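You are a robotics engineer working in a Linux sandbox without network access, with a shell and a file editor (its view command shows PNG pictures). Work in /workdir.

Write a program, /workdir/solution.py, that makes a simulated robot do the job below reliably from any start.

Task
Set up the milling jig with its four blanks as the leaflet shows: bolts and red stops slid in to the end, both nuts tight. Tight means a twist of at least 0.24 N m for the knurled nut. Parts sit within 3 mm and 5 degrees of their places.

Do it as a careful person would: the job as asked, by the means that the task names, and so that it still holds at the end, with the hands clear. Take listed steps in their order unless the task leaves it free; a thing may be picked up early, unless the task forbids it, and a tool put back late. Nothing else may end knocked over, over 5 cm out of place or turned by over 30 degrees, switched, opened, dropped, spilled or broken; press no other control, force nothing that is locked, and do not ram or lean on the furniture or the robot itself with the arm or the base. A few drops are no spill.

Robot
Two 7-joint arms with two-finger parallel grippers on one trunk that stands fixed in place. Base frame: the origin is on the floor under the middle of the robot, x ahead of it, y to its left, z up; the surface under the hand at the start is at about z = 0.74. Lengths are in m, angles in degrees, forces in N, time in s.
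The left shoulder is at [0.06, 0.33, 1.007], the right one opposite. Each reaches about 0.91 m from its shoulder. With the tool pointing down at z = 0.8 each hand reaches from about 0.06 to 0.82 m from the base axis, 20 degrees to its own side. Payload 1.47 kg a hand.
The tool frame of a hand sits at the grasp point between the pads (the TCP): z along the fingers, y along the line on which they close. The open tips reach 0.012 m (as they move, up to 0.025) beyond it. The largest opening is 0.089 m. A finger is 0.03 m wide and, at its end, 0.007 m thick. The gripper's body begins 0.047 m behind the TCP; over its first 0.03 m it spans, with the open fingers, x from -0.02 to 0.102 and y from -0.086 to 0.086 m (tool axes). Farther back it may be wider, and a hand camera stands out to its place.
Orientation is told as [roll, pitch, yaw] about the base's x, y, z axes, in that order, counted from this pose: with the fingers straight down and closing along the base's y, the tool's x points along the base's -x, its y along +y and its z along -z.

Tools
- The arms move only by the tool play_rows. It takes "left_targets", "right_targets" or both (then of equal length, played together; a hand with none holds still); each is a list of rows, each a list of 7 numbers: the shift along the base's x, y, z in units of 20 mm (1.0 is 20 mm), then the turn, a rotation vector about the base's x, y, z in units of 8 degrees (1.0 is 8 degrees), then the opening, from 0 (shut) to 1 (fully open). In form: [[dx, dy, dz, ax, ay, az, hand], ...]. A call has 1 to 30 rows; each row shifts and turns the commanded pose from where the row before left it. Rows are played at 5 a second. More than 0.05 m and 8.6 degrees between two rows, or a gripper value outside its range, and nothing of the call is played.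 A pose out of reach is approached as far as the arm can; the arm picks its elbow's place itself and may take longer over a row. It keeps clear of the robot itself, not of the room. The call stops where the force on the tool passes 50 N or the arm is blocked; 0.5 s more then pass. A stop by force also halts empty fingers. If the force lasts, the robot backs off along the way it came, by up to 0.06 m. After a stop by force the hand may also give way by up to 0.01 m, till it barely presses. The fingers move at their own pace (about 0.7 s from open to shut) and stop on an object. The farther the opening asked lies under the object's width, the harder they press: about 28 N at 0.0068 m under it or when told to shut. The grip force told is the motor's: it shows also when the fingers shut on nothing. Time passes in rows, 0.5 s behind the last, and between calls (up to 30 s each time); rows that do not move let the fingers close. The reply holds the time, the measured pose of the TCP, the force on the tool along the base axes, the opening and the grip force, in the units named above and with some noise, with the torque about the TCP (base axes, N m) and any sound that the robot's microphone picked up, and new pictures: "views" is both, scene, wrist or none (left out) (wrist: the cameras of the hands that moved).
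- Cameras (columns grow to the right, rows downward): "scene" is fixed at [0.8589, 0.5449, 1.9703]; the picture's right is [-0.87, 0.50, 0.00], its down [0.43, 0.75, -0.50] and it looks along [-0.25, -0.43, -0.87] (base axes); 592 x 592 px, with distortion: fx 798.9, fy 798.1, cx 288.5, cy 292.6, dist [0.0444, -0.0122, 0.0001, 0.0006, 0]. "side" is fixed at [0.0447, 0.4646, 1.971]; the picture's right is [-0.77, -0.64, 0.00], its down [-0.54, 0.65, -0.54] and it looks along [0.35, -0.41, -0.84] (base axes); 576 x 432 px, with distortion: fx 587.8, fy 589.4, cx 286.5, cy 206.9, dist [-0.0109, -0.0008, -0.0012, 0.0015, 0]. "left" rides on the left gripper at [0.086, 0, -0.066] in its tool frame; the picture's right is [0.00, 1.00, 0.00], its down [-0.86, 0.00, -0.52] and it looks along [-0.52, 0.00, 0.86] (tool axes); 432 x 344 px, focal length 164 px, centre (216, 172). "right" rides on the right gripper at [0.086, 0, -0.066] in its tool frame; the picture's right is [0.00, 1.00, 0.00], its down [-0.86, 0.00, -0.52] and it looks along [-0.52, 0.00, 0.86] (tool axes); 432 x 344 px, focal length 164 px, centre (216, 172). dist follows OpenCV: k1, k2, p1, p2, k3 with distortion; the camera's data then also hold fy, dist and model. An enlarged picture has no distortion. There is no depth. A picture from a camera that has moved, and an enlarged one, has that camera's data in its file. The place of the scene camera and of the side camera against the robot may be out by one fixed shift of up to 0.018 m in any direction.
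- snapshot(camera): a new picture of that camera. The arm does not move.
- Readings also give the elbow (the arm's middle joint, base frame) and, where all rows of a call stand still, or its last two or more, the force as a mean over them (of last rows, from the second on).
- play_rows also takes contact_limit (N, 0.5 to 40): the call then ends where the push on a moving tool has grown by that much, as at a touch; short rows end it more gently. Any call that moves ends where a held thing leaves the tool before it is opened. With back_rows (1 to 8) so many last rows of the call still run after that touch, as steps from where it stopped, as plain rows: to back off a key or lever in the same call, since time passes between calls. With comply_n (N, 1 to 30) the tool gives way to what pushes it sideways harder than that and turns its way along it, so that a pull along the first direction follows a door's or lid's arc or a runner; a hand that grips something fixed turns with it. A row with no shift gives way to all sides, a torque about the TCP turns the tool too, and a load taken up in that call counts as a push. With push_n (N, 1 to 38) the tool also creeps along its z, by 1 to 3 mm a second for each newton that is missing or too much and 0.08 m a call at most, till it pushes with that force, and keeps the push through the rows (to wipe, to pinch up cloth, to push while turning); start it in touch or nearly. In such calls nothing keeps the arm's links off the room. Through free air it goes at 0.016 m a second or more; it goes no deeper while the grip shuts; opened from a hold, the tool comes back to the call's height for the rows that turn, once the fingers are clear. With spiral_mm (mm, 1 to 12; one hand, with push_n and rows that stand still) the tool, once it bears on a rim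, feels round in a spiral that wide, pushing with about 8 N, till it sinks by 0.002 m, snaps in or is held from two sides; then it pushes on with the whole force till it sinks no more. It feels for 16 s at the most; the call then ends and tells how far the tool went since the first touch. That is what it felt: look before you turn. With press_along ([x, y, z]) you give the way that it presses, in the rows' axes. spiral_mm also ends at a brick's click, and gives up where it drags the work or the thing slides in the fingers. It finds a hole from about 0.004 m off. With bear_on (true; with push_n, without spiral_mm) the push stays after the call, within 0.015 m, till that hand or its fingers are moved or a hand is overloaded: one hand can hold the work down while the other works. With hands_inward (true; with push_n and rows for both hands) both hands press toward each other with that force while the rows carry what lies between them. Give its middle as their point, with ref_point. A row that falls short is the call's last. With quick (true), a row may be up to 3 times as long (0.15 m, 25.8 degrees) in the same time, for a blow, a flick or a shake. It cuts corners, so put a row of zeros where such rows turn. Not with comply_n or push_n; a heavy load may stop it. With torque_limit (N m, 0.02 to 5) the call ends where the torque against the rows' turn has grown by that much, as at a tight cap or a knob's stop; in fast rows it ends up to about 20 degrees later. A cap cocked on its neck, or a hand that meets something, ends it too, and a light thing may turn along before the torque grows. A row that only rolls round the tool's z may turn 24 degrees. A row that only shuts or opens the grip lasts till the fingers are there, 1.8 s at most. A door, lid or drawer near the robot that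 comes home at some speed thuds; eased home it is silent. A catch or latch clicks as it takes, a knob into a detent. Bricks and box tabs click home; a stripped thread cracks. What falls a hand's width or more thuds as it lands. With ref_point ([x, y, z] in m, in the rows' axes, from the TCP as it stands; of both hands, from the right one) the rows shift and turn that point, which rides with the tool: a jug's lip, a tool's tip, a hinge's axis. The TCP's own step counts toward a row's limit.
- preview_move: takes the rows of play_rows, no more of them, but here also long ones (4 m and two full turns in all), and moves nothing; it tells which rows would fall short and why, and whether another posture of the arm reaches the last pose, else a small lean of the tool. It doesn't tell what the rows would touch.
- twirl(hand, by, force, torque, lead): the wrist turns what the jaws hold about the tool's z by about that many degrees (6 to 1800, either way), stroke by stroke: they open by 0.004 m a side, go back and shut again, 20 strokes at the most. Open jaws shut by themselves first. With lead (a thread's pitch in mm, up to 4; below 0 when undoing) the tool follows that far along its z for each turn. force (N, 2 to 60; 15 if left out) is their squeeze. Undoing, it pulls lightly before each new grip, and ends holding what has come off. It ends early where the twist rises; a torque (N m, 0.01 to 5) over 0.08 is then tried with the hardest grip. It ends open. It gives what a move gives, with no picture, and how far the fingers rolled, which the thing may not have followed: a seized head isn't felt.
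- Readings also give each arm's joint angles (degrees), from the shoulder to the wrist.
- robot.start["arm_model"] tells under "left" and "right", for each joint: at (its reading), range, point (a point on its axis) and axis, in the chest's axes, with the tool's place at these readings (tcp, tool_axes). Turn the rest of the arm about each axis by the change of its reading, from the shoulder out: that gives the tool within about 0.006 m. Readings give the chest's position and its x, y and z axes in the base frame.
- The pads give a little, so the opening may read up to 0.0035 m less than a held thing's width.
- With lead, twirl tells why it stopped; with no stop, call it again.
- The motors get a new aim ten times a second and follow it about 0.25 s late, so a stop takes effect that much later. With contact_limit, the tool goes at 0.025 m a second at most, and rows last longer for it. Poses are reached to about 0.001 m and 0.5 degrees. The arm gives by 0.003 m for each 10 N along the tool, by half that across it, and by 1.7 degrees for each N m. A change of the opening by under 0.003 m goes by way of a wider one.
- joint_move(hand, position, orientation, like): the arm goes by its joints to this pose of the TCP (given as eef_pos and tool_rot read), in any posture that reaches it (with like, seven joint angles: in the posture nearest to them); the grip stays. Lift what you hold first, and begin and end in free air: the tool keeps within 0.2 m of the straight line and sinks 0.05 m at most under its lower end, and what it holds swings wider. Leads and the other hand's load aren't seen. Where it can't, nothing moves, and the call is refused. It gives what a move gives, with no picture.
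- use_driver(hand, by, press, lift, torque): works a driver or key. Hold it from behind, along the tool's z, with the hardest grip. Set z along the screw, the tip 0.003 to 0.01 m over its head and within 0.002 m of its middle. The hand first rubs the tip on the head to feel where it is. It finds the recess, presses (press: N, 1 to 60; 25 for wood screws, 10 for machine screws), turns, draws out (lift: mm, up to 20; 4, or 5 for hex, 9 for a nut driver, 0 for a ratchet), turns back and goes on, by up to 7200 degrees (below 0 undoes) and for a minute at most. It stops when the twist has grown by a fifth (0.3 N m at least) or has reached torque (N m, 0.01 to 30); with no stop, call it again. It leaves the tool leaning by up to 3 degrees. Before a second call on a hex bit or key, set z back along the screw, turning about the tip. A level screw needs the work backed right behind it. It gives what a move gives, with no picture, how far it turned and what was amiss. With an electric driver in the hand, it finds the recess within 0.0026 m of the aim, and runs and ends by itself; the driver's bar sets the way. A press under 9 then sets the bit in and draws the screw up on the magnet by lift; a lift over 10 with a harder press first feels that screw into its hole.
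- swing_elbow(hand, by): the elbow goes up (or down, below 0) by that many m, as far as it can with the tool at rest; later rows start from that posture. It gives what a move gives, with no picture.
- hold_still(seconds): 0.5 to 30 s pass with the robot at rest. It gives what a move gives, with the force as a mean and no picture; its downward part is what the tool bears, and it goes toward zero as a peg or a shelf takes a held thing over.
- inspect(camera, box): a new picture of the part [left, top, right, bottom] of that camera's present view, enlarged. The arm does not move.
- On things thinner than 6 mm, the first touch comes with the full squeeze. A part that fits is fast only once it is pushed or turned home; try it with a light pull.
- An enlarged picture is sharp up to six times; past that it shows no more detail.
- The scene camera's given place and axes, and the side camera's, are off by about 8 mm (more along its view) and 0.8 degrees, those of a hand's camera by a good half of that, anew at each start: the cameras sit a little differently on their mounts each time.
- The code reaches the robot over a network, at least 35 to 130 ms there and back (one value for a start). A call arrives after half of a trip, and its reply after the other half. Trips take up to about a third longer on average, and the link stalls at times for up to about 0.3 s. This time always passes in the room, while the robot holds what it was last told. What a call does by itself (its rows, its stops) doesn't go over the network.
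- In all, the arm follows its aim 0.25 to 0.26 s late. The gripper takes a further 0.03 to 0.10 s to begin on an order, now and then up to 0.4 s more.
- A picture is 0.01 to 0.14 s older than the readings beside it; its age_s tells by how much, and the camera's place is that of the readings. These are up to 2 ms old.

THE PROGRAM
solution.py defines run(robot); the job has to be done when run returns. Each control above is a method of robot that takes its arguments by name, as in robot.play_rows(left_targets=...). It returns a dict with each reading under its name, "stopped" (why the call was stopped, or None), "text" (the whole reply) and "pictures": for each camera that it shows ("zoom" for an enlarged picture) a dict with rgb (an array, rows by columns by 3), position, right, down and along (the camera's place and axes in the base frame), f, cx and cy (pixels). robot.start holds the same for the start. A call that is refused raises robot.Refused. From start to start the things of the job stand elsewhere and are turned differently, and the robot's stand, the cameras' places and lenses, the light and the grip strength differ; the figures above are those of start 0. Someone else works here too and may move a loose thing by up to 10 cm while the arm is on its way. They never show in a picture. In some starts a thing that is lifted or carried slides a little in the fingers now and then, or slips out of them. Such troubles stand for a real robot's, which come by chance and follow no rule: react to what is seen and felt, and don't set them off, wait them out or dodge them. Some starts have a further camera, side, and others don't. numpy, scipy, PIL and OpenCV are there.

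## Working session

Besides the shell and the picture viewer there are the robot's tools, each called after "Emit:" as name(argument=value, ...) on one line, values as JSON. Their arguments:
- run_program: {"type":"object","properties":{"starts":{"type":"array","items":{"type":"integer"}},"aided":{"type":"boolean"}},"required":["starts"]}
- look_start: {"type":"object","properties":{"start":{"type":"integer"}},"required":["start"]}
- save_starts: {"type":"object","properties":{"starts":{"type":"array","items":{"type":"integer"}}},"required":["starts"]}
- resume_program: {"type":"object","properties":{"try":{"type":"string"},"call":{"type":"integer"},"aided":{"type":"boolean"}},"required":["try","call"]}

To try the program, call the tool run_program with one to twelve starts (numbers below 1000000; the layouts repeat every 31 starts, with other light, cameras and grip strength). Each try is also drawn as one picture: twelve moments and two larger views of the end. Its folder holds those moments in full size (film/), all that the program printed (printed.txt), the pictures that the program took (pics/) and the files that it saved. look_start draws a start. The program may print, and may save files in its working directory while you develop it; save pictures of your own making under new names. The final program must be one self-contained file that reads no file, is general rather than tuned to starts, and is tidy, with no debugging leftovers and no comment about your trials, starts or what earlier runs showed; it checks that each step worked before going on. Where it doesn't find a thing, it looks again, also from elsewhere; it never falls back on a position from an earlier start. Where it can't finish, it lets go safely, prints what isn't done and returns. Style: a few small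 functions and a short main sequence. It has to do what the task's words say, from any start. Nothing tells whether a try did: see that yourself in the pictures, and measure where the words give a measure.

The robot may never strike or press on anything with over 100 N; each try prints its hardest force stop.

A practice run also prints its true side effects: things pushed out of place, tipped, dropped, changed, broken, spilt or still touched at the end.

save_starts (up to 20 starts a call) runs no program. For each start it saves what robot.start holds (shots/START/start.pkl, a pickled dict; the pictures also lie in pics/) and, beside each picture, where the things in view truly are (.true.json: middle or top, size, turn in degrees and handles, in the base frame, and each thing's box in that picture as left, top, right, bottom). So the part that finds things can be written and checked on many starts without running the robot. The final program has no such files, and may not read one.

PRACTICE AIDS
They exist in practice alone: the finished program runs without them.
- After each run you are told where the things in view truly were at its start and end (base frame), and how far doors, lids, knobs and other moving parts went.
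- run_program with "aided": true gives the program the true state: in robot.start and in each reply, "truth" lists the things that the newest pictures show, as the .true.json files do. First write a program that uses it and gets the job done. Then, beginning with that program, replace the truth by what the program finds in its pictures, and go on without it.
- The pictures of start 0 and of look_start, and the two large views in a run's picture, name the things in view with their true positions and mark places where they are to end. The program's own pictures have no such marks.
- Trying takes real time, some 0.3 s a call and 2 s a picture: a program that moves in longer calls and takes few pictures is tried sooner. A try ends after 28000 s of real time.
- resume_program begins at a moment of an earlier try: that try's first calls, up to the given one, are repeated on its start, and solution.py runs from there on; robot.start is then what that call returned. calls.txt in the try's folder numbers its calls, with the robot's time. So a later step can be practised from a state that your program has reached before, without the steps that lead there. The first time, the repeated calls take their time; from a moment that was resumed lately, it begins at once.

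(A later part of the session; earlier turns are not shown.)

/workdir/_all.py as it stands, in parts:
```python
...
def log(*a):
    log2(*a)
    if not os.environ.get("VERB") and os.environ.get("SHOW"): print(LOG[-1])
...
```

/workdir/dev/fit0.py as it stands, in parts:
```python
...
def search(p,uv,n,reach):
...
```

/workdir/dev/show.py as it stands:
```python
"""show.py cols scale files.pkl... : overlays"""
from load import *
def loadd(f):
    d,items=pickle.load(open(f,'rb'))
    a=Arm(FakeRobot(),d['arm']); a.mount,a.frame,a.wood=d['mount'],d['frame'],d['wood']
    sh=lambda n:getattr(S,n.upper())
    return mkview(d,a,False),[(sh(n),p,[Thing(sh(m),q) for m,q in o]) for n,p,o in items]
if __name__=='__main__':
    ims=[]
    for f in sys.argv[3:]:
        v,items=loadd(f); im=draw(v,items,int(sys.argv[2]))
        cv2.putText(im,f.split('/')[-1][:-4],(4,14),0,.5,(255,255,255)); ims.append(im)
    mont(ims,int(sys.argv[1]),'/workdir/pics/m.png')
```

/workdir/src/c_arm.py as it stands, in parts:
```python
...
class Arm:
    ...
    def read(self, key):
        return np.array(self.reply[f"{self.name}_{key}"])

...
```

```bash
cd /workdir && python dev/brief.py 028_start20 | cut -c1-200 | awk '/slipped/{p=1} p' | head -60; grep -B12 -A3 "TROUBLE a nut slipped" runs/028_start20/log.txt | grep -v scatter | cut -c1-260; ls runs/028_start20 | grep -v "state\|measure\|hold\|sight" | tr '\n' ' '
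```

```text
 609    !! TROUBLE a nut slipped out of the right hand
 654    !! recognise nut [0.1821 0.1454 0.7582] 90 -3.095 [0.0578 0.1054 0.1526 0.0372]
 666    !! recognise nut [ 0.1927 -0.0407  0.7528] 44 179.7 [0.03748 0.3003 0.1261 0.06053]
 685    !! recognise nut [0.2128 0.0645 0.7528] 44 165.3 [0.09872 0.1661 0.1611 0.1518]
 697    !! recognise nut [ 0.1921 -0.1723  0.7528] 44 179.6 [0.08899 0.2315 0.1625 0.07329]
 713    !! recognise nut [0.1917 0.2362 0.7528] 44 -178.5 [0.06679 0.2127 0.08079 0.0354]
 721    !! recognise nut [0.2165 0.3308 0.7528] 44 -179.6 [0.05612 0.1511 0.1195 0.03814]
 743    !! recognise nut [ 0.8781 -0.1549  0.7497] 0 0 [0.1753 0.1583 0.1161 0.08317]
 763    !! recognise nut [0.1926 0.4924 0.7528] 44 131 [0.03979 0.1171 0.07474 0.03713]
 792    !! recognise nut [0.4252 0.6946 0.7582] 90 93.32 [0.04327 0.06113 0.1395 0.05219]
 804    !! recognise nut [0.1929 0.5137 0.7528] 44 130.5 [0.04387 0.1162 0.1042 -0.005065]
 812    !! recognise nut [0.2524 0.6943 0.7582] 90 85.04 [0.05818 0.06592 0.2554 0.06569]
 827    !! recognise nut [0.8201 0.7008 0.7582] 90 76.81 [0.06404 0.1274 0.2558 0.0879]
 835    !! recognise nut [0.5936 0.6952 0.7582] 90 90.04 [0.04805 0.06472 0.1394 0.04224]
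 843    !! recognise nut [0.6036 0.6943 0.7582] 90 89.39 [0.05169 0.06157 0.1295 0.04202]
 856    !! recognise nut [0.2169 0.5917 0.7528] 44 168.6 [0.03344 0.1231 0.08626 -0.009996]
 864    !! recognise nut [0.2166 0.4995 0.7528] 44 -177.9 [0.03815 0.1221 0.007646 0.02229]
 872    !! recognise nut [0.2169 0.5737 0.7528] 44 171.2 [0.04427 0.1208 0.0353 0.007832]
 897    !! recognise nut [ 0.2344 -0.6072  0.7582] 90 91.15 [0.08846 0.1479 0.275 0.0734]
 905    !! recognise nut [ 0.1879 -0.4485  0.7528] 44 176.8 [0.0477 0.1925 0.1558 0.07281]
 918    !! recognise nut [ 0.3471 -0.6252  0.7582] 90 -90.42 [0.09347 0.1107 0.175 0.07207]
 940    !! rummage nut [0.5415 0.0763 0.777 ] [0.542  0.0523 0.7962] 91 [0.5813 0.604 0.6173]
 948    !! rummage again [0.5419 0.0524 0.7961] 91 [0.5723 0.5797 0.5992 0.4543 0.5941]
 948    !! found nut astray
 948    !! missing []
 952 nut    r r7.0 L0 w36 s0 |m -0.2,-0.4 0d q0.76 |h -0.5,-0.2,0.0 0,-0,0 q0.68/0.65/0.59 j0.9 q0.81 b-0.1,-0.3 q0.49 low 0.8,0.8,-0.2  tw400 pus 10.5,0.6,-0.1  tw1060 T tw728 T tw2 pus 8.8,0.9,1.3 |
1212    !! TROUBLE no nut stands ready
1216    !! missing []
1218    !! TROUBLE no nut stands ready
1220    !! missing []
1222    !! TROUBLE no nut stands ready
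1224    !! missing []
1226    !! TROUBLE no nut stands ready
1229    !! missing []
1230    !! TROUBLE no nut stands ready
      
end  1234  961   77 
  600  464   20       . play_rows {'right_targets': 5} [ 514.5 -305.2  801.9] [180.   -0.1   0.2] F [ 0.3 -0.9  0.6] M [0.   0.02 0.02] o 0.0457 j [  2  12   2 132  -1  36   4] 
  600  464   20    measure nut [-0.0482  0.5468  0.    ] 0 0.7235
  600  464   20       pic d069_measure_nut
  601  465   20       . play_rows {'right_targets': 2} [ 514.9 -304.3  788.3] [180.    0.    0.2] F [ 0.7  0.5 -0.5] M [0.02 0.02 0.  ] o 0.0457 j [  2  14   2 132  -1  34   4] 
  604  466   20       . play_rows {'right_targets': 12, 'contact_limit': 3} [ 514.6 -304.5  772.4] [180.   -0.1   0.2] F [-0.6  0.   0.7] M [-0.04  0.   -0.04] o 0.0457 j [  2  16   1 132  -1  32   4] 
  605  467   20       . play_rows {'right_targets': 1} [ 514.6 -304.5  772.6] [180.    0.    0.1] F [0.4 0.5 0.8] M [-0.02  0.   -0.03] o 0.0347 j [  2  16   2 132  -1  32   4] 
  609  470   20       . play_rows {'right_targets': 18} [536.9  81.5 923.5] [-145.4   -0.6   -0.3] F [-2.3  2.5 -3.1] M [-0.22 -0.18  0.02] o 0 j [ 28  35  18  77 -10  70  12] stopped in row 17 (right hand): the held thing left the tool; the commanded pose is 
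  609  470   20 TROUBLE a nut slipped out of the right hand
  609  471   20       pic d070_slip
  610  471   20       . play_rows {'right_targets': 1} [540.2  76.8 926.2] [-145.8   -0.3   -0.1] F [0.6 0.2 0.4] M [ 0.   -0.03 -0.01] o 0.01 j [ 28  34  18  77 -10  70  12] 
calls.txt d070_slip.pkl d071_recognise_nut.pkl d072_recognise_nut.pkl d073_recognise_nut.pkl d074_recognise_nut.pkl d075_recognise_nut.pkl d076_recognise_nut.pkl d077_recognise_nut.pkl d078_recognise_nut.pkl d079_recognise_nut.pkl d080_recognise_nut.pkl d081_recognise_nut.pkl d082_recognise_nut.pkl d083_recognise_nut.pkl d084_recognise_nut.pkl d085_recognise_nut.pkl d086_recognise_nut.pkl d087_recognise_nut.pkl d088_recognise_nut.pkl d089_recognise_nut.pkl d090_recognise_nut.pkl d091_recognise_nut.pkl d092_recognise_nut.pkl d093_recognise_nut.pkl d094_recognise_nut.pkl d095_recognise_nut.pkl d096_recognise_nut.pkl d097_recognise_nut.pkl d098_recognise_nut.pkl d099_recognise_nut.pkl d100_recognise_nut.pkl d101_recognise_nut.pkl d102_recognise_nut.pkl d103_recognise_nut.pkl d104_recognise_nut.pkl d105_recognise_nut.pkl d106_recognise_nut.pkl d107_recognise_nut.pkl d108_recognise_nut.pkl d109_recognise_nut.pkl d110_recognise_nut.pkl d111_rummage_nut.pkl d112_rummage_nut.pkl d113_rummage_nut.pkl d114_rummage_nut.pkl d115_rummage_nut.pkl film film.png log.txt pics printed.txt solution.py views.pkl 
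```

View /workdir/runs/028_start20/film.png

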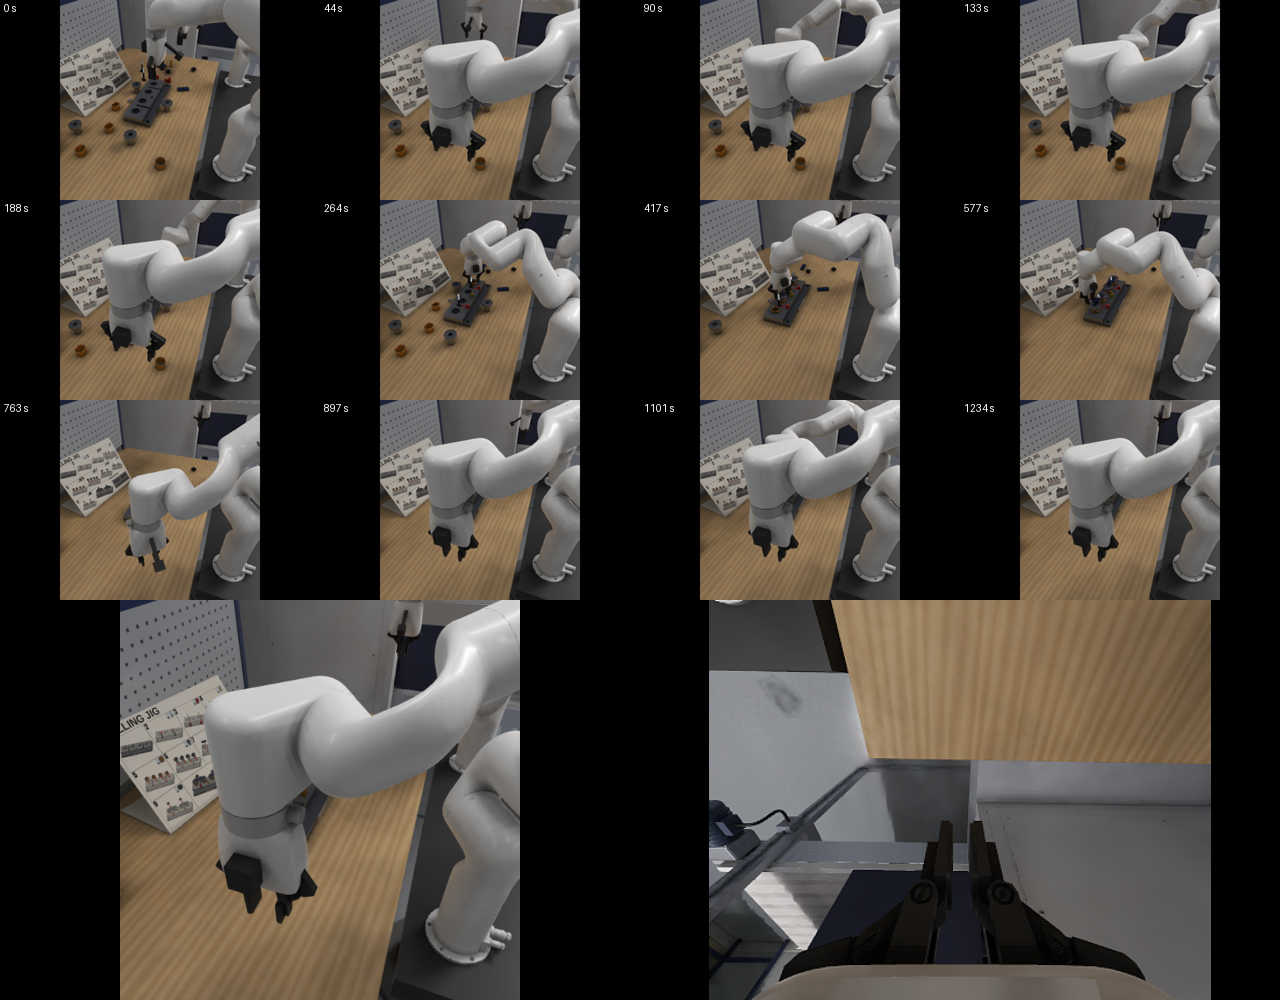

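```bash
cd /workdir && for f in $(grep -l "'by': -180" runs/02*/log.txt); do echo $f; grep "twirl\|pushed\|measure stop" $f | grep -B3 -A7 "'by': -180" | sed 's/.hand.: //; s/.force.: 15, //; s/, .lead.: -*1.5//; s/ F \[.*\]//' | cut -c1-140; done | head -60; python - <<'E'
import glob,re,numpy as np
o=[]
for f in sorted(glob.glob('runs/028_*/log.txt')):
    L=open(f).read().split('\n'); p=False
    for l in L:
        if 'PLAN nut' in l: p=True; arm=l.split()[5]
        if p and 'measure stop' in l: o.append((arm[0],round(float(re.search(r'\[\s*(\S+)',l).group(1)),1)))
print(o)
E
```

```text
[('r', -0.7), ('r', -0.1), ('l', -1.0), ('r', -1.5), ('l', -3.1), ('l', -1.3), ('r', -1.9), ('r', 0.1), ('r', -0.2), ('r', -3.0), ('r', -2.6), ('r', -2.7), ('r', -0.5), ('r', -0.5), ('r', -1.1), ('r', -1.1), ('r', -1.2), ('l', -0.7), ('r', -1.7), ('r', -1.8), ('r', -0.6), ('r', -2.1), ('r', -2.2), ('r', -1.9), ('r', -2.2), ('r', -1.4), ('r', -2.0)]
```

```bash
cd /workdir && python dev/brief.py 028_start19 | cut -c1-700 | head -16; for s in 126 129 130; do echo == $s; grep -v scatter runs/028_start$s/log.txt | grep -B7 "TROUBLE the .* hand\|TROUBLE the way" | cut -c1-230; done
```

```text
== 028_start19
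  65    !! missing []
  65 bolt   r r7.0 L0 w10 s0 |m 0.3,-0.2 1d q0.75 |h -0.6,-0.0,-0.0 -0,0,-0 q0.61/0.57/0.46 j0.4 q0.80 apr 0.1,0.1,-0.1 sli -0.6,0.1,0.3 |m 0.2,0.0 12d q0.65
 108 bolt   r r7.0 L0 w10 s0 |m 0.1,-0.0 -0d q0.76 |h -0.3,-0.3,0.0 -0,0,-0 q0.62/0.58/0.51 j0.2 q0.84 apr 0.1,-0.1,-0.1 sli -0.4,0.5,0.2 |m 0.2,-0.3 0d q0.61
 139 stop   r r7.0 L0 w11 s0 |m 0.2,0.4 -1d q0.73 |h 0.4,1.4,0.0 2,-0,0 q0.65/0.38/0.52 j0.7 q0.77 apr 0.0,0.1,-0.4 sli -45.9,-0.5,-0.5 sli -45.4,-0.9,-0.5 sli -44.1,1.5,-0.5 sli -45.7,-0.8,-0.4 sli -1.2,1.2,-0.4 |m -1.9,-0.5 -1d q0.66
 192 liner  r r7.0 L0 w44 s0 ASIDE |m 0.3,-0.2 0d q0.87 |h 0.6,0.1,0.0 -0,0,-0 q0.82/0.78/0.72 set 0.2,0.2,-0.0
 223    !! recognise liner [ 0.371  -0.102   0.7565] 0 0 [0.8138 0.3587]
 223    !! found liner [ 0.371 -0.102] 0
 223 stop   r r7.0 L0 w11 s0 |m 0.1,-0.1 0d q0.72 |h -0.7,1.1,1.8 3,0,-0 q0.49/0.51/0.48 j0.7 q0.69 apr -0.1,0.2,-1.6 sli -43.9,0.8,-1.8 sli -45.0,-0.4,-2.2 sli -44.5,1.4,-2.8 sli -45.6,-1.5,-3.0 sli -43.8,1.8,-2.9 |h -2.9,0.3,0.0 -1,0,-0 q0.63/0.61/0.55 j0.6 q0.78 apr -0.2,-0.2,-2.8 sli -42.3,0.7,-2.9 |h -0.2,-0.1,-0.0 -0,-0,-0 q0.68/0.59/0.51 j0.6 q0.66 apr 0.0,0.2,-2.9 sli -42.7,-0.4,-2.9
 303    !! TROUBLE a stop doesn't go into its place
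       |h 0.1,0.2,-0.0 0,-0,0 q0.70/0.61/0.56 set 0.2,-0.8,-2.9
 321    !! recognise stop [0.369  0.0157 0.7599] 0 -2.361 [0.6586 0.2567 0.2279 0.2204 0.2549 0.2535]
 321    !! found stop [0.369  0.0157] 0
 327    !! missing []
 327 stop   r r7.0 L0 w11 s0 |m 0.1,-0.2 -1d q0.71 |h -0.2,1.2,0.0 3,-0,0 q0.51/0.48/0.48 j0.6 q0.68 apr 0.1,0.0,0.0 sli -45.8,-1.1,-0.1 sli -45.6,-0.8,-0.2 sli -45.6,0.7,-0.4 sli -45.9,-1.1,-0.8 sli -45.8,0.4,0.4 |h -1.3,-0.0,2.0 -1,-0,0 q0.62/0.62/0.55 j0.9 q0.70 apr 0.1,0.0,-1.5 sli -44.5,-1.0,-1.7 sli -44.6,-1.1,-2.3 sli -44.1,0.9,-1.7 sli -45.7,-1.9,-2.5 sli -11.5,1.5,-2.4 |h -1.3,0.1,-1.0 0,-0,0 q0.48/0.49/0.46 j0.6 q0.71 apr -0.0,0.2,-1.6 sli -44.7,-1.6,-1.6 sli -45.0,-0.8,-2.0 sli -45.0,-0.1,-2.2 sli -45.3,-1.8,-2.3 sli -44.9,0.4,-2.2
 449    !! TROUBLE a stop doesn't go into its place
== 126
  504  402   17    gone []
  505  403   17       . play_rows {'left_targets': 2} [392.6 -30.8 911.9] [131.1  -0.    0.1] F [ 0.2 -0.3  0.3] M [0. 0. 0.] o 0.0361 j [  7  10  43 117  -8  56   5] 
  507  404   17       . play_rows {'left_targets': 5} [390.4 -33.  797.5] [131.1  -0.    0.1] F [ 0.4 -0.3  0.2] M [ 0.   -0.02  0.03] o 0.0361 j [ 12  24  38 122 -22  41  15] 
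  507  404   17    measure clamp [ 0.7783 -0.3401  0.    ] 0.03568 0.8147
  507  404   17       pic d053_measure_clamp
  508  405   17       . play_rows {'left_targets': 2} [391.7 -32.8 782.3] [131.6  -0.    0.1] F [-0.4 -0.6  0.9] M [-0.01  0.    0.01] o 0.0361 j [ 13  26  36 122 -24  39  16] 
  511  406   17       . play_rows {'left_targets': 10, 'contact_limit': 3} [394.1 -32.4 771.1] [131.6  -0.    0.1] F [ 0.3 -0.3  0. ] M [-0.01  0.    0.  ] o 0.0361 j [ 14  27  35 122 -25  38  17] 
  511  406   17 TROUBLE the left hand met something on the way to a clamp
== 129
  418  329   20    gone []
  420  329   20       . play_rows {'right_targets': 2} [615.1  22.9 911.2] [-140.    -0.2   -0.3] F [-0.7 -0.1  0.7] M [0.02 0.   0.03] o 0.0676 j [27 41  8 67 -5 72 -4] 
  421  330   20       . play_rows {'right_targets': 3} [614.   23.4 838.3] [-140.    -0.2   -0.3] F [0.3 0.5 0.2] M [0.   0.02 0.01] o 0.0676 j [27 44  8 74 -6 62 -4] 
  421  330   20    measure blank [ 0.185  -0.1657  0.    ] 0 0.7209
  421  330   20       pic d044_measure_blank
  422  331   20       . play_rows {'right_targets': 2} [615.9  23.  826.8] [-140.    -0.2   -0.3] F [ 0.7  0.4 -0.1] M [-0.02  0.03  0.  ] o 0.0676 j [27 46  8 74 -6 61 -4] 
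  426  332   20       . play_rows {'right_targets': 15, 'contact_limit': 3} [618.3  21.6 808.8] [-140.    -0.2   -0.3] F [-0.1 -0.3 -0.1] M [0.04 0.   0.01] o 0.0676 j [27 47  8 74 -6 59 -4] 
  426  332   20 TROUBLE the right hand met something on the way to a blank
--
  430  336   20    gone []
  431  336   20       . play_rows {'right_targets': 2} [ 375.4 -100.9  913.3] [-140.1   -0.1    0.1] F [0.2 0.6 0. ] M [0.   0.05 0.02] o 0.0676 j [ 25 -12  12 138   3  53  -5] 
  433  337   20       . play_rows {'right_targets': 3} [ 373.9 -102.3  840.4] [-140.    -0.1    0. ] F [ 0.2 -0.1  0.2] M [0.02 0.04 0.03] o 0.0676 j [ 24  -4  12 144   1  40  -4] 
  433  337   20    measure blank [-0.0078 -0.1719  0.    ] 0 0.7845
  433  337   20       pic d045_measure_blank
  434  338   20       . play_rows {'right_targets': 2} [ 375.  -101.5  825.3] [-140.1   -0.1    0. ] F [ 0.  -0.1 -0.2] M [-0.01 -0.02 -0.04] o 0.0676 j [ 24  -2  12 145   1  37  -3] 
  437  339   20       . play_rows {'right_targets': 14, 'contact_limit': 3} [ 376.5 -102.   810.6] [-140.1   -0.1    0. ] F [ 0.1 -0.1 -0.4] M [ 0.01 -0.01  0.  ] o 0.0676 j [ 24   1  12 145   0  34  -3] 
  437  339   20 TROUBLE the right hand met something on the way to a blank
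== 130
  477  412   20       . play_rows {'right_targets': 26} [444.  238.6 937. ] [-68.5  -5.5   0.4] F [ 0.3  0.5 -4.9] M [-0.04 -0.01  0.04] o 0.0578 j [ 53  67  25  19 -28  99 -50] 
  477  412   20         | right hand out of reach, approached as far as the arm can: row 15 (row 15: the arm is stretched; short by 0.002 m and 5.0 degrees)
  478  412   20       . play_rows {'right_targets': 13} [443.3 236.6 936.9] [-66.1  -7.2   0.8] F [ 0.2 -0.1 -4.8] M [-0.01 -0.03  0.  ] o 0.0578 j [ 54  66  25  21 -29  99 -52] 
  478  412   20         | right hand out of reach, approached as far as the arm can: row 2 (row 2: the arm is stretched; short by 0.002 m and 8.0 degrees)
  479  413   20       . play_rows {'right_targets': 12} [441.9 235.2 937.1] [-63.1  -8.8   0.9] F [ 0.2  0.9 -6.1] M [-0.03 -0.01  0.03] o 0.0578 j [ 54  66  24  20 -30 100 -55] 
  479  413   20         | right hand out of reach, approached as far as the arm can: row 2 (row 2: the arm is stretched; short by 0.002 m and 8.0 degrees)
  482  415   20       . play_rows {'right_targets': 12} [436.2 232.6 952.2] [  3.1 -46.3  -0.2] F [ 0.   0.4 -5.1] M [-0.01  0.07 -0.02] o 0.0578 j [ 81  30 -19  93 -46  46 -87] 
  482  415   20 TROUBLE the right hand doesn't get to its place
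```

```bash
cd /workdir && grep -B4 -A4 "TROUBLE the .* hand met" runs/028_start129/log.txt | cut -c1-330; python - <<'E'
import glob,re,numpy as np
for pat in ('024','028'):
  for f in sorted(glob.glob(f'runs/{pat}_*/log.txt')):
    L=open(f).read().split('\n'); o=[]
    for i,l in enumerate(L):
        if "'contact_limit': 3}" in l and 'stopped' not in l and 'scatter' in L[i+1]:
            v=np.array(re.search(r'\[([^\]]*)\]',L[i+1]).group(1).split(),float); o.append(np.hypot(*v[:2]))
    print(f[5:-8],np.sort(o)[::-1][:8].round(1),np.median(o).round(1))
E
```

```text
  422  331   20       . play_rows {'right_targets': 2} [615.9  23.  826.8] [-140.    -0.2   -0.3] F [ 0.7  0.4 -0.1] M [-0.02  0.03  0.  ] o 0.0676 j [27 46  8 74 -6 61 -4] 
  422  331   20         scatter [ 1.8 -0.4 -0.  -0.1 -0.3 -0. ] 7
  426  332   20       . play_rows {'right_targets': 15, 'contact_limit': 3} [618.3  21.6 808.8] [-140.    -0.2   -0.3] F [-0.1 -0.3 -0.1] M [0.04 0.   0.01] o 0.0676 j [27 47  8 74 -6 59 -4] 
  426  332   20         scatter [-0.6  1.  -0.  -0.1 -0.3 -0. ] 7
  426  332   20 TROUBLE the right hand met something on the way to a blank
  428  334   20       . play_rows {'right_targets': 6} [615.6  21.2 944.2] [-140.    -0.2   -0.3] F [ 0.4  0.  -0.1] M [0.01 0.02 0.01] o 0.0676 j [27 40  8 63 -5 77 -4] 
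  428  334   20         scatter [2.7 0.4 0.  0.  0.  0. ] 7
  428  334   20    gone []
  428  334   20 missing []
--
  434  338   20       . play_rows {'right_targets': 2} [ 375.  -101.5  825.3] [-140.1   -0.1    0. ] F [ 0.  -0.1 -0.2] M [-0.01 -0.02 -0.04] o 0.0676 j [ 24  -2  12 145   1  37  -3] 
  434  338   20         scatter [ 0.5 -0.3  0.   0.1 -0.   0.1] 7
  437  339   20       . play_rows {'right_targets': 14, 'contact_limit': 3} [ 376.5 -102.   810.6] [-140.1   -0.1    0. ] F [ 0.1 -0.1 -0.4] M [ 0.01 -0.01  0.  ] o 0.0676 j [ 24   1  12 145   0  34  -3] 
  437  339   20         scatter [-1.   0.2 -0.   0.1 -0.   0.1] 7
  437  339   20 TROUBLE the right hand met something on the way to a blank
  439  340   20       . play_rows {'right_targets': 6} [ 377.5 -102.   945.4] [-140.1    0.     0. ] F [-0.2 -0.5  0.9] M [-0.01 -0.04  0.  ] o 0.0676 j [ 24 -14  12 135   3  59  -6] 
  439  340   20         scatter [-1.1 -0.  -0.  -0.1  0.1 -0. ] 7
  439  340   20    gone []
  439  340   20 missing []
024_start32 [1.8 1.7 1.6 1.6 1.6 1.5 1.4 1.3] 0.9
024_start34 [1.  0.9 0.5 0.4] 0.7
024_start35 [1.1 0.9 0.9 0.8 0.8 0.7 0.6 0.6] 0.4
024_start36 [1.7 1.6 1.3 1.2 1.2 1.1 1.1 1. ] 0.9
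024_start37 [1.7 1.3 1.3 1.2 1.1 1.1 0.9 0.8] 0.8
024_start38 [2.8 1.9 1.3 1.  0.9 0.9 0.9 0.9] 0.6
024_start39 [1.3 1.2 1.2 1.1 1.  0.9 0.9 0.9] 0.8
024_start40 [1.8 1.5 1.4 1.4 1.3 1.1 1.1 1.1] 1.0
024_start41 [1.6 1.5 1.4 1.2 1.1 1.  1.  1. ] 0.8
024_start43 [1.7 1.1 1.1 1.1 0.9 0.8 0.7 0.6] 0.6
024_start45 [3.  1.7 1.6 1.4 1.4 1.3 1.2 1.2] 1.0
024_start46 [0.6 0.5] 0.6
028_start124 [1.5 1.4 1.  0.9 0.8 0.7 0.6 0.6] 0.4
028_start125 [4.3 2.3 2.1 1.7 1.6 1.5 1.5 1.5] 0.9
028_start126 [3.1 2.4 1.7 1.5 1.4 1.4 1.2 1.1] 0.8
028_start127 [1.4 1.4 1.4 1.4 1.2 1.1 1.  1. ] 0.8
028_start128 [1.5 1.4 1.3 1.2 1.2 1.2 1.1 1.1] 0.8
028_start129 [2.1 1.9 1.7 1.7 1.6 1.4 1.4 1.3] 1.0
028_start130 [2.  1.9 1.8 1.5 1.3 1.3 1.2 1. ] 0.8
028_start16 [1.4 1.2 1.  0.9 0.9 0.9 0.9 0.8] 0.6
028_start17 [1.5 1.5 1.3 1.2 1.2 1.2 1.1 1.1] 1.0
028_start18 [1.8 1.7 1.4 1.3 1.3 1.3 1.2 1.2] 0.9
028_start19 [1.6 1.3 1.3 1.3 1.  0.8 0.7 0.7] 0.5
028_start20 [1.5 1.4 1.1 1.1 1.  0.9 0.8 0.8] 0.6
```

```bash
cd /workdir && awk '$1>=235 && $1<=275' runs/028_start19/log.txt | grep -v "seen" | sed "s/'right_targets'/n/; s/. play_rows//; s/'contact_limit'/cl/; s/stopped in//; s/(right hand)//" | cut -c1-210 | head -70; ls runs/028_start19 | grep "sight_stop"
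```

```text
  236  205   15        {n: 14, cl: 3} [ 583.9 -337.9  789.8] [145.1  -0.2   0.1] F [ 0.3 -0.3 -0.3] M [-0.01 -0.01  0.02] o 0.0208 j [ -2  25   2 116  -1  40  35] 
  236  205   15         scatter [ 0.4 -0.7 -0.  -0.  -0.2  0.3] 7
  237  206   15        {n: 1} [ 583.9 -337.9  789.9] [145.1  -0.2   0.1] F [-0.2 -0.2  0.3] M [0.   0.01 0.03] o 0.0116 j [ -2  25   2 116  -1  40  35] 
  237  206   15         scatter [ 0.4 -0.6 -0.  -0.  -0.1  0.2] 7
  244  211   15        {n: 30} [ 451.8 -202.9  934.2] [-18.8  -0.3  -0.1] F [ 0.2  0.5 -0.3] M [ 0.02 -0.02  0.  ] o 0.0116 j [   7   -9   11  132    2   56 -144] 
  244  211   15         scatter [ 0.9 -1.5  0.   0.2  0.1  0.1] 7
  245  213   15        {n: 4} [ 440.4 -190.5  934.4] [-0.2 -0.1 -0.1] F [ 0.9  0.1 -0.8] M [0.   0.   0.01] o 0.0116 j [  10  -10   10  133    2   57 -161] 
  245  213   15         scatter [-0.1 -1.2 -0.   0.1 -0.  -0.1] 7
  246  214   15        {n: 5} [ 440.6 -189.8  840.3] [-0.2 -0.1 -0.1] F [-0.6  0.6  0. ] M [-0.02  0.02 -0.03] o 0.0116 j [  10   -1   11  141    0   40 -159] 
  246  214   15         scatter [-0.2 -2.1 -0.   0.2 -0.  -0.1] 7
  246  214   15       fit 0 [ 0.7816  1.0593 -0.    ] [2.7715 0.     0.    ] 0.4852
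  246  214   15       fit 0.05 [-0.7243  1.1054  1.8285] [ 2.687  0.    -0.   ] 0.5107
  246  214   15       fit 0.12 [-0.7416  1.109   1.8678] [ 2.7024  0.0511 -0.0023] 0.4424
  246  214   15       fit 0.12 [-3.0248  1.124   7.5688] [1.9028 4.1777 0.0253] 0.4819
  246  214   15       fit 0.12 [2.6381 0.9276 1.5207] [3.4284 9.1874 0.0766] 0.2226
  246  214   15    hold stop [-0.7243  1.1054  1.8285] [ 2.687  0.    -0.   ] [0.4852 0.5107 0.4819]
  246  214   15       pic d018_hold_stop
  246  214   15    jig [-0.6961 -0.2362 -0.0525] -0.01713 0.687
  246  214   15       pic d019_sight_stop
  248  215   15        {n: 2} [ 437.7 -192.   817.5] [-2.8 -0.2  0. ] F [ 0.5  0.1 -0.2] M [-0.02 -0.03  0.  ] o 0.0116 j [  10    2   10  142   -1   36 -156] 
  248  215   15         scatter [ 1.3 -0.5  0.   0.1  0.1 -0.2] 7
  250  217   15        {n: 10, cl: 2.5} [ 438.9 -191.6  810. ] [-2.7 -0.2 -0.1] F [ 0.3  0.3 -1.3] M [-0.01  0.01  0.01] o 0.0116 j [  10    3   10  142   -1   34 -156]  row 7 : TOUCH
  250  217   15         scatter [-0.1 -0.8  0.   0.2  0.1 -0.3] 7
  250  217   15    apron [-0.1456  0.161  -1.5759]
  252  218   15        {n: 5} [ 439.1 -191.6  809.9] [-2.7 -0.2 -0.1] F [-0.5 -0.3  2.6] M [-0.03 -0.01 -0.02] o 0.0116 j [  10    4   10  142   -1   34 -156] 
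  252  218   15         scatter [-0.3 -1.3 -0.   0.1  0.1 -0.2] 7
  254  219   15        {n: 18, cl: 7} [ 446.1 -191.8  809.9] [-2.7 -0.2 -0.1] F [-0.7 -0.4  2.8] M [0.   0.03 0.  ] o 0.0116 j [  10    5   10  141   -2   34 -156]  row 8 : TOUCH
  254  219   15         scatter [-0.  -1.  -0.   0.1  0.  -0.2] 7
  254  219   15    slid to [-43.8582   0.8006  -1.7704]
  255  220   15        {n: 5, cl: 20} [ 439.8 -192.2  809.7] [-2.8 -0.3  0. ] F [0.5 0.7 3.5] M [ 0.03 -0.02  0.03] o 0.0116 j [  10    4   10  142   -1   34 -156] 
  255  220   15         scatter [-0.8 -0.4  0.   0.   0.1 -0.1] 7
  257  221   15        {n: 5} [ 440.  -192.2  809.5] [-2.7 -0.4  0.1] F [-0.5  0.5  3.8] M [0.03 0.03 0.01] o 0.0116 j [  10    4   10  142   -1   34 -156] 
  257  221   15         scatter [-0.9 -1.2 -0.  -0.1  0.2 -0.2] 7
  259  223   15        {n: 18, cl: 7} [ 445.  -192.9  809.5] [-2.8 -0.2 -0.1] F [-2.1 -0.7  3.4] M [-0.05  0.03  0.  ] o 0.0116 j [  10    4   10  141   -2   34 -156]  row 8 : TOUCH
  259  223   15         scatter [-0.  -0.3 -0.   0.1 -0.  -0. ] 7
  259  223   15    slid to [-44.9582  -0.3991  -2.1713]
  261  224   15        {n: 5, cl: 20} [ 440.  -193.   809.5] [-2.7 -0.4  0. ] F [ 1.1 -0.7  2.7] M [ 0.   -0.03  0.  ] o 0.0116 j [  10    4   10  142   -1   34 -156] 
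  261  224   15         scatter [-1.  -0.2  0.   0.   0.2 -0.1] 7
  263  225   15        {n: 5} [ 440.1 -192.   808.7] [-2.8  0.1  0. ] F [-0.5 -0.1  1.8] M [-0.02 -0.02  0.01] o 0.0116 j [  10    4   10  142   -1   34 -156] 
  263  225   15         scatter [-1.  -0.5 -0.  -0.  -0.3 -0. ] 7
  265  227   15        {n: 18, cl: 7} [ 445.5 -191.1  808.9] [-2.4  0.2  0.1] F [-0.9  1.   2.9] M [ 0.06 -0.02  0.02] o 0.0116 j [  10    5   10  141   -1   35 -157]  row 7 : TOUCH
  265  227   15         scatter [-0.  -1.3 -0.  -0.1 -0.4 -0.4] 7
  265  227   15    slid to [-44.4572   1.4008  -2.7708]
  266  228   15        {n: 5, cl: 20} [ 439.3 -191.7  808.8] [-2.9  0.2  0.1] F [-0.3 -1.   0. ] M [-0.03 -0.03 -0.03] o 0.0116 j [  10    4   11  142   -1   34 -156] 
  266  228   15         scatter [-0.3 -0.5  0.  -0.1 -0.3  0.1] 7
  268  230   15        {n: 5} [ 440.1 -193.5  808.6] [-2.9  0.1  0.2] F [0.1 1.9 2.6] M [0.02 0.01 0.  ] o 0.0116 j [   9    4   10  142   -1   34 -156] 
  268  230   15         scatter [-1.1 -0.3 -0.  -0.2 -0.2  0.1] 7
  270  231   15        {n: 18, cl: 7} [ 444.4 -194.   808.7] [-3.   0.2  0.1] F [-0.2 -0.3  4.4] M [-0.01 -0.01  0.  ] o 0.0116 j [   9    4   10  141   -1   34 -156]  row 7 : TOUCH
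  270  231   15         scatter [ 0.   0.3 -0.  -0.1 -0.3  0.2] 7
  270  231   15    slid to [-45.5579  -1.4989  -2.9718]
  272  232   15        {n: 4, cl: 20} [ 439.4 -193.7  808.7] [-2.9  0.2  0.1] F [0.2 0.4 1.3] M [ 0.   -0.03  0.03] o 0.0116 j [   9    4   11  142   -1   34 -156] 
  272  232   15         scatter [-0.4 -0.1  0.  -0.1 -0.2  0.1] 7
  274  234   15        {n: 5} [ 440.6 -192.1  808.7] [-3.  -0.2  0. ] F [ 0.3 -0.6  0.9] M [-0.01  0.    0.  ] o 0.0116 j [  10    4   11  142   -1   34 -156] 
  274  234   15         scatter [-1.6  0.2 -0.   0.1  0.2  0.2] 7
d011_sight_stop.pkl
d019_sight_stop.pkl
d021_sight_stop.pkl
d023_sight_stop.pkl
d029_sight_stop.pkl
d031_sight_stop.pkl
d033_sight_stop.pkl
d039_sight_stop.pkl
```

```bash
cd /workdir/dev && python show.py 2 2 ../runs/028_start19/d0{11,19,21,29}_sight_stop.pkl
```

```text
(no output)
```

View /workdir/pics/m.png

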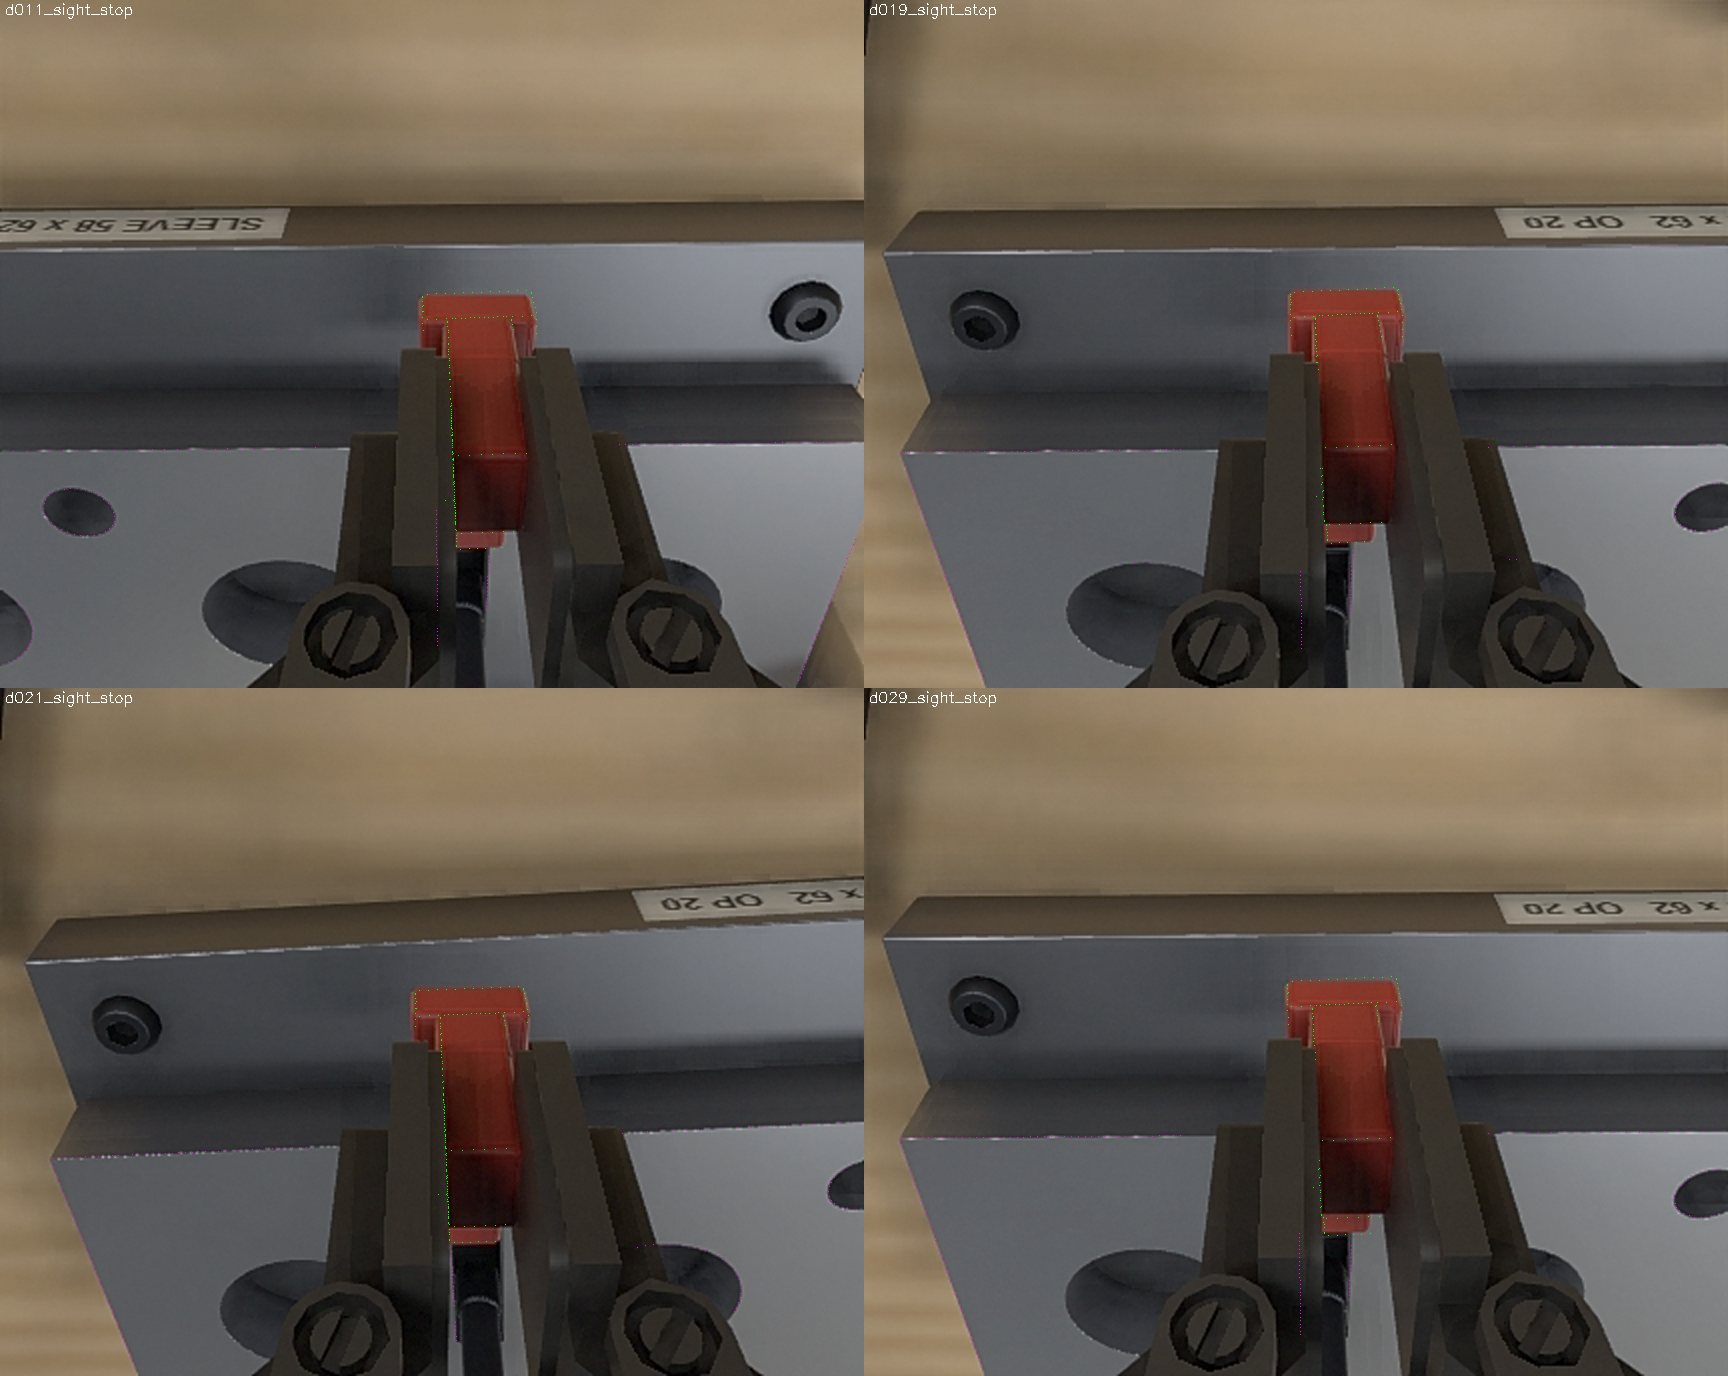

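```bash
cd /workdir && awk '$1>=425 && $1<=520' runs/028_start130/log.txt | grep -v "seen\|scatter\|fit \|pic " | sed "s/'right_targets'/R/; s/'left_targets'/L/; s/. play_rows//; s/'contact_limit'/cl/; s/stopped in//; s/(right hand)//; s/ F \[.*\] o / o /" | cut -c1-190 | head -70; python dev/brief.py 028_start125 | grep -B1 -A2 "slid in" | cut -c1-250;  python dev/brief.py 028_start127 | grep -B1 -A2 "not as planned" | cut -c1-250
```

```text
  425  380   18        {L: 1} [538.9  -3.9 825.7] [140.3   0.   -0.1] o 0.0678 j [ 12  34  27  97 -19  53   7] 
  427  381   18        {L: 5} [539.5  -4.6 911.7] [140.3   0.   -0.1] o 0.0678 j [ 11  28  29  92 -15  64   4] 
  427  381   18    measure blank [ 0.2077 -0.8328  0.    ] 1.839e-17 0.7772
  427  381   18 PLAN blank  left  room  7.0 from [0.507 0.306] yaw  170 lean  0 w 58 shift 0 psi 173 -> [0.538 0.088] yaw  140 psi 167 
  429  383   18        {L: 10} [509.4 304.6 909.6] [169.9   0.1   0.1] o 0.0678 j [-13   1  16 126   0  54  -7] 
  429  383   18    gone []
  430  384   18        {L: 2} [509.6 304.3 912.4] [169.9   0.1   0.1] o 0.0678 j [-13   1  16 126   0  54  -7] 
  432  384   18        {L: 3} [508.6 303.5 844. ] [169.9   0.1   0.1] o 0.0678 j [-12   7  16 130  -3  43  -5] 
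  432  385   18    measure blank [-0.2414 -0.1546  0.    ] 0 0.7579
  433  385   18        {L: 2} [507.7 304.4 827.3] [169.8   0.1   0.1] o 0.0678 j [-12   9  15 131  -4  40  -4] 
  436  387   18        {L: 15, cl: 3} [506.4 305.9 804.2] [169.9   0.1   0.1] o 0.0678 j [-12  12  15 132  -5  36  -3] 
  438  388   18        {L: 1} [506.3 306.  804.3] [170.1   0.1   0.1] o 0.0577 j [-12  12  15 132  -5  36  -3] 
  441  389   18        {L: 13} [522.3 186.5 948. ] [154.   -0.2   0.2] o 0 j [ -4   5  22 114  -2  61  -8]  row 10 (left hand): the held thing left the tool; the commanded pose is now the me
  441  389   18         | heard: thud
  441  389   18 TROUBLE a blank slipped out of the left hand
  442  390   18        {L: 1} [523.4 192.2 948.4] [154.5  -0.1   0.1] o 0.01 j [ -4   5  22 114  -2  61  -8] 
  443  391   18        {L: 2} [523.4 192.3 948.4] [154.5  -0.2   0.1] o 0.01 j [ -4   5  22 114  -2  61  -8] 
  443  391   18    gone []
  446  393   19        {L: 10} [475.8 269.4 929.7] [91.5 -0.2 -0. ] o 0.01 j [ -8  -6  16 130   2  56 -82] 
  451  396   19        {L: 22} [476.  268.7 929.7] [-108.5   -0.2    0.2] o 0.01 j [-15  -7  22 130   3  56  77] 
  451  397   20    recognise blank [0.4761 0.2688 0.7634] 76 -131.9 [0.1212 0.7181 0.134]
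  451  397   20    found blank [0.4959 0.2908] 76
  451  397   20 missing []
  457  400   20        {L: 22} [ 360.4  560.7 1022. ] [90.3  0.2 -0.2] o 0.01 j [ -10  -21  -23  127   -8   73 -120] 
  457  400   20       preview 5 every row is in reach
  457  400   20       preview 10 every row is in reach
  457  400   20 PLAN blank  right room  7.0 from [0.496 0.291] yaw -132 lean 30 w 58 shift 6 psi 173 -> [0.448 0.233] yaw    3 psi 307 ASIDE
  458  401   20        {L: 2} [ 360.5  560.4 1019.3] [90.3  0.2 -0.2] o 0.01 j [ -10  -20  -23  127   -8   72 -120] 
  463  403   20        {R: 21} [454.1 244.4 911.5] [-131.8   29.8    0.1] o 0.0684 j [ 38  31  20  96 -29  26  28] 
  463  404   20    gone []
  464  404   20        {R: 2} [454.1 244.  912. ] [-131.8   29.9    0.1] o 0.0684 j [ 38  31  20  97 -29  26  28] 
  465  405   20        {R: 3} [453.8 246.6 843.4] [-131.8   29.8    0.2] o 0.0684 j [ 42  38  14  97 -34  19  33] 
  465  405   20    measure blank [-0.5762 -0.314   0.    ] 0.02385 0.6643
  467  406   20        {R: 2} [454.1 247.  828.7] [-131.8   29.9    0.1] o 0.0684 j [ 43  39  13  97 -35  17  34] 
  472  408   20        {R: 18, cl: 3} [454.8 245.3 782.8] [-131.8   29.9    0.1] o 0.0684 j [ 46  44   9  96 -38  12  38] 
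  473  409   20        {R: 1} [454.2 244.6 782.7] [-131.8   29.9    0.1] o 0.0578 j [ 46  44   9  97 -38  12  38] 
  477  412   20        {R: 26} [444.  238.6 937. ] [-68.5  -5.5   0.4] o 0.0578 j [ 53  67  25  19 -28  99 -50] 
  477  412   20         | right hand out of reach, approached as far as the arm can: row 15 (row 15: the arm is stretched; short by 0.002 m and 5.0 degrees)
  478  412   20        {R: 13} [443.3 236.6 936.9] [-66.1  -7.2   0.8] o 0.0578 j [ 54  66  25  21 -29  99 -52] 
  478  412   20         | right hand out of reach, approached as far as the arm can: row 2 (row 2: the arm is stretched; short by 0.002 m and 8.0 degrees)
  479  413   20        {R: 12} [441.9 235.2 937.1] [-63.1  -8.8   0.9] o 0.0578 j [ 54  66  24  20 -30 100 -55] 
  479  413   20         | right hand out of reach, approached as far as the arm can: row 2 (row 2: the arm is stretched; short by 0.002 m and 8.0 degrees)
  482  415   20        {R: 12} [436.2 232.6 952.2] [  3.1 -46.3  -0.2] o 0.0578 j [ 81  30 -19  93 -46  46 -87] 
  482  415   20 TROUBLE the right hand doesn't get to its place
  482  416   20       preview 5 every row is in reach
  484  417   20        {R: 5} [354.5 193.  949.9] [  3.5 -46.6  -0.4] o 0.0578 j [ 88  18 -18 109 -53  49 -76] 
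  485  418   20        {R: 5} [356.5 191.3 840.9] [  3.  -46.8   0. ] o 0.0578 j [ 90  29 -21 111 -59  39 -63] 
  485  419   20    hold blank [-0.3079 -0.2541  0.    ] [-0.  0.  0.] [0.7205 0.6702 0.5983]
  486  419   20        {R: 2} [359.6 191.  813.4] [  3.  -46.8   0. ] o 0.0578 j [ 89  33 -21 110 -61  37 -60] 
  489  421   20        {R: 11, cl: 4} [356.4 192.2 805.3] [  2.9 -46.8   0.1] o 0.0578 j [ 89  34 -21 110 -61  37 -59]  row 9 : TOUCH
  489  421   20    set down [-0.3624 -0.1097 -0.5401]
  490  422   20        {R: 1} [356.4 192.3 805.4] [  2.9 -46.8   0.1] o 0.0676 j [ 89  34 -21 110 -61  37 -59] 
  491  422   20        {R: 5} [355.6 191.7 911.1] [  3.  -46.8   0.1] o 0.0676 j [ 88  21 -18 110 -56  46 -71] 
  496  424   20        {R: 20} [ 361.6 -559.9 1019.9] [-90.1  -0.1  -0. ] o 0.0676 j [ 48 -54 -59 123 -44  92 -88] 
  497  425   20        {R: 3} [ 361.6 -559.8 1019.8] [-90.   -0.2  -0. ] o 0.0676 j [ 48 -54 -58 123 -44  92 -87] 
  499  426   20       . joint_move {'hand': 'right'} [ 361.6 -559.5 1019.9] [-89.8  -0.2  -0. ] o 0.0676 j [ -18  -20  -16  127   -6   72 -122] 
  504  429   20        {L: 20} [367.9 194.  931.3] [-124.1    0.1   -0. ] o 0.01 j [-21 -31  41 144  23  62  61] 
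  509  432   20        {L: 22} [368.5 192.2 928.9] [76.1  0.  -0.1] o 0.01 j [  8 -23  15 145   7  58 -86] 
  509  433   21    recognise blank [0.3695 0.1929 0.7705] 0 0 [0.8293 0.2129 0.2703]
  509  433   21    found blank [0.3695 0.1929] 0
  511  434   21        {R: 2} [ 361.6 -559.5 1019.9] [-89.7  -0.3  -0. ] o 0.0676 j [ -18  -20  -16  127   -6   72 -122] 
  511  435   22    gone []
  511  435   22 missing []
  511  435   22 PLAN blank  left  room  7.0 from [0.369 0.193] yaw  150 lean  0 w 58 shift 0 psi 174 -> [0.538 0.088] yaw  140 psi 167 
  514  436   22        {L: 12} [369.2 192.8 912.6] [150.4   0.1  -0.1] o 0.0678 j [ -3 -24  26 147  12  55 -16] 
  514  437   22    gone []
  515  438   22        {L: 2} [369.  192.7 911.5] [150.3   0.1  -0.1] o 0.0678 j [ -3 -23  26 147  12  55 -16] 
  516  439   22        {L: 3} [368.7 195.1 844.9] [150.3   0.1  -0.1] o 0.0678 j [ -4 -15  29 153  11  41 -14] 
  516  439   22    measure blank [0.2469 0.0338 0.    ] 0 0.6731
  518  440   22        {L: 2} [369.2 194.7 827.4] [150.3   0.1  -0.1] o 0.0678 j [ -5 -12  30 154  10  37 -13] 
       SPIRAL 2.0,0.1,30.7 low 5.3,-3.7,29.1 |h -14.5,0.1,-3.6 0,16,3 q0.12/0.15/0.54 j0.5 q0.77
 472    !! TROUBLE a blank has slid in the fingers
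       |h 0.6,0.1,0.0 0,-0,-0 q0.69/0.67/0.59 set -0.1,0.3,0.4
 489    !! recognise blank [0.4187 0.0144 0.7705] 0 0 [0.8487 0.1937 0.2227]
--
 731 nut    l r7.0 L0 w36 s0 |m 0.7,0.1 0d q0.68 |h -0.6,-0.5,0.0 0,-0,-0 q0.66/0.59/0.55 j1.1 q0.80 b1.7,0.0 q0.46 low 3.9,-1.9,0.8 |h -6.7,0.3,-4.0 6,23,31 q0.12/0.14/0.50 j0.7 q0.79 b0.8,0.3 q0.45
 760    !! TROUBLE a nut has slid in the fingers
       |h -0.9,-0.4,0.0 -0,-0,-0 q0.69/0.67/0.65 set -1.3,0.6,0.2
 780    !! recognise nut [0.4196 0.0535 0.7497] 0 0 [0.822 0.4953 0.2918 0.4082]
 574 clamp  r r7.0 L0 w26 s0 pus 12.9,0.8,-0.8 |m 0.4,0.0 -0d q0.87
 603    !! TROUBLE the way to a clamp is not as planned
 605    !! missing []
 605 clamp  r r7.0 L0 w72 s0 pus 12.9,-0.0,0.2 |m 0.2,0.5 0d q0.89 |h -0.1,0.3,-0.0 -0,0,-0 q0.83/0.77/0.72 j0.4 q0.88 b0.5,-0.0 q0.48 low 1.0,0.4,-0.3 |m 1.7,0.9 0d q0.81
```

```bash
cd /workdir/dev && python show.py 3 1 ../runs/028_start20/d11[1-5]_rummage_nut.pkl ../runs/028_start20/d070_slip.pkl
```

```text
(no output)
```

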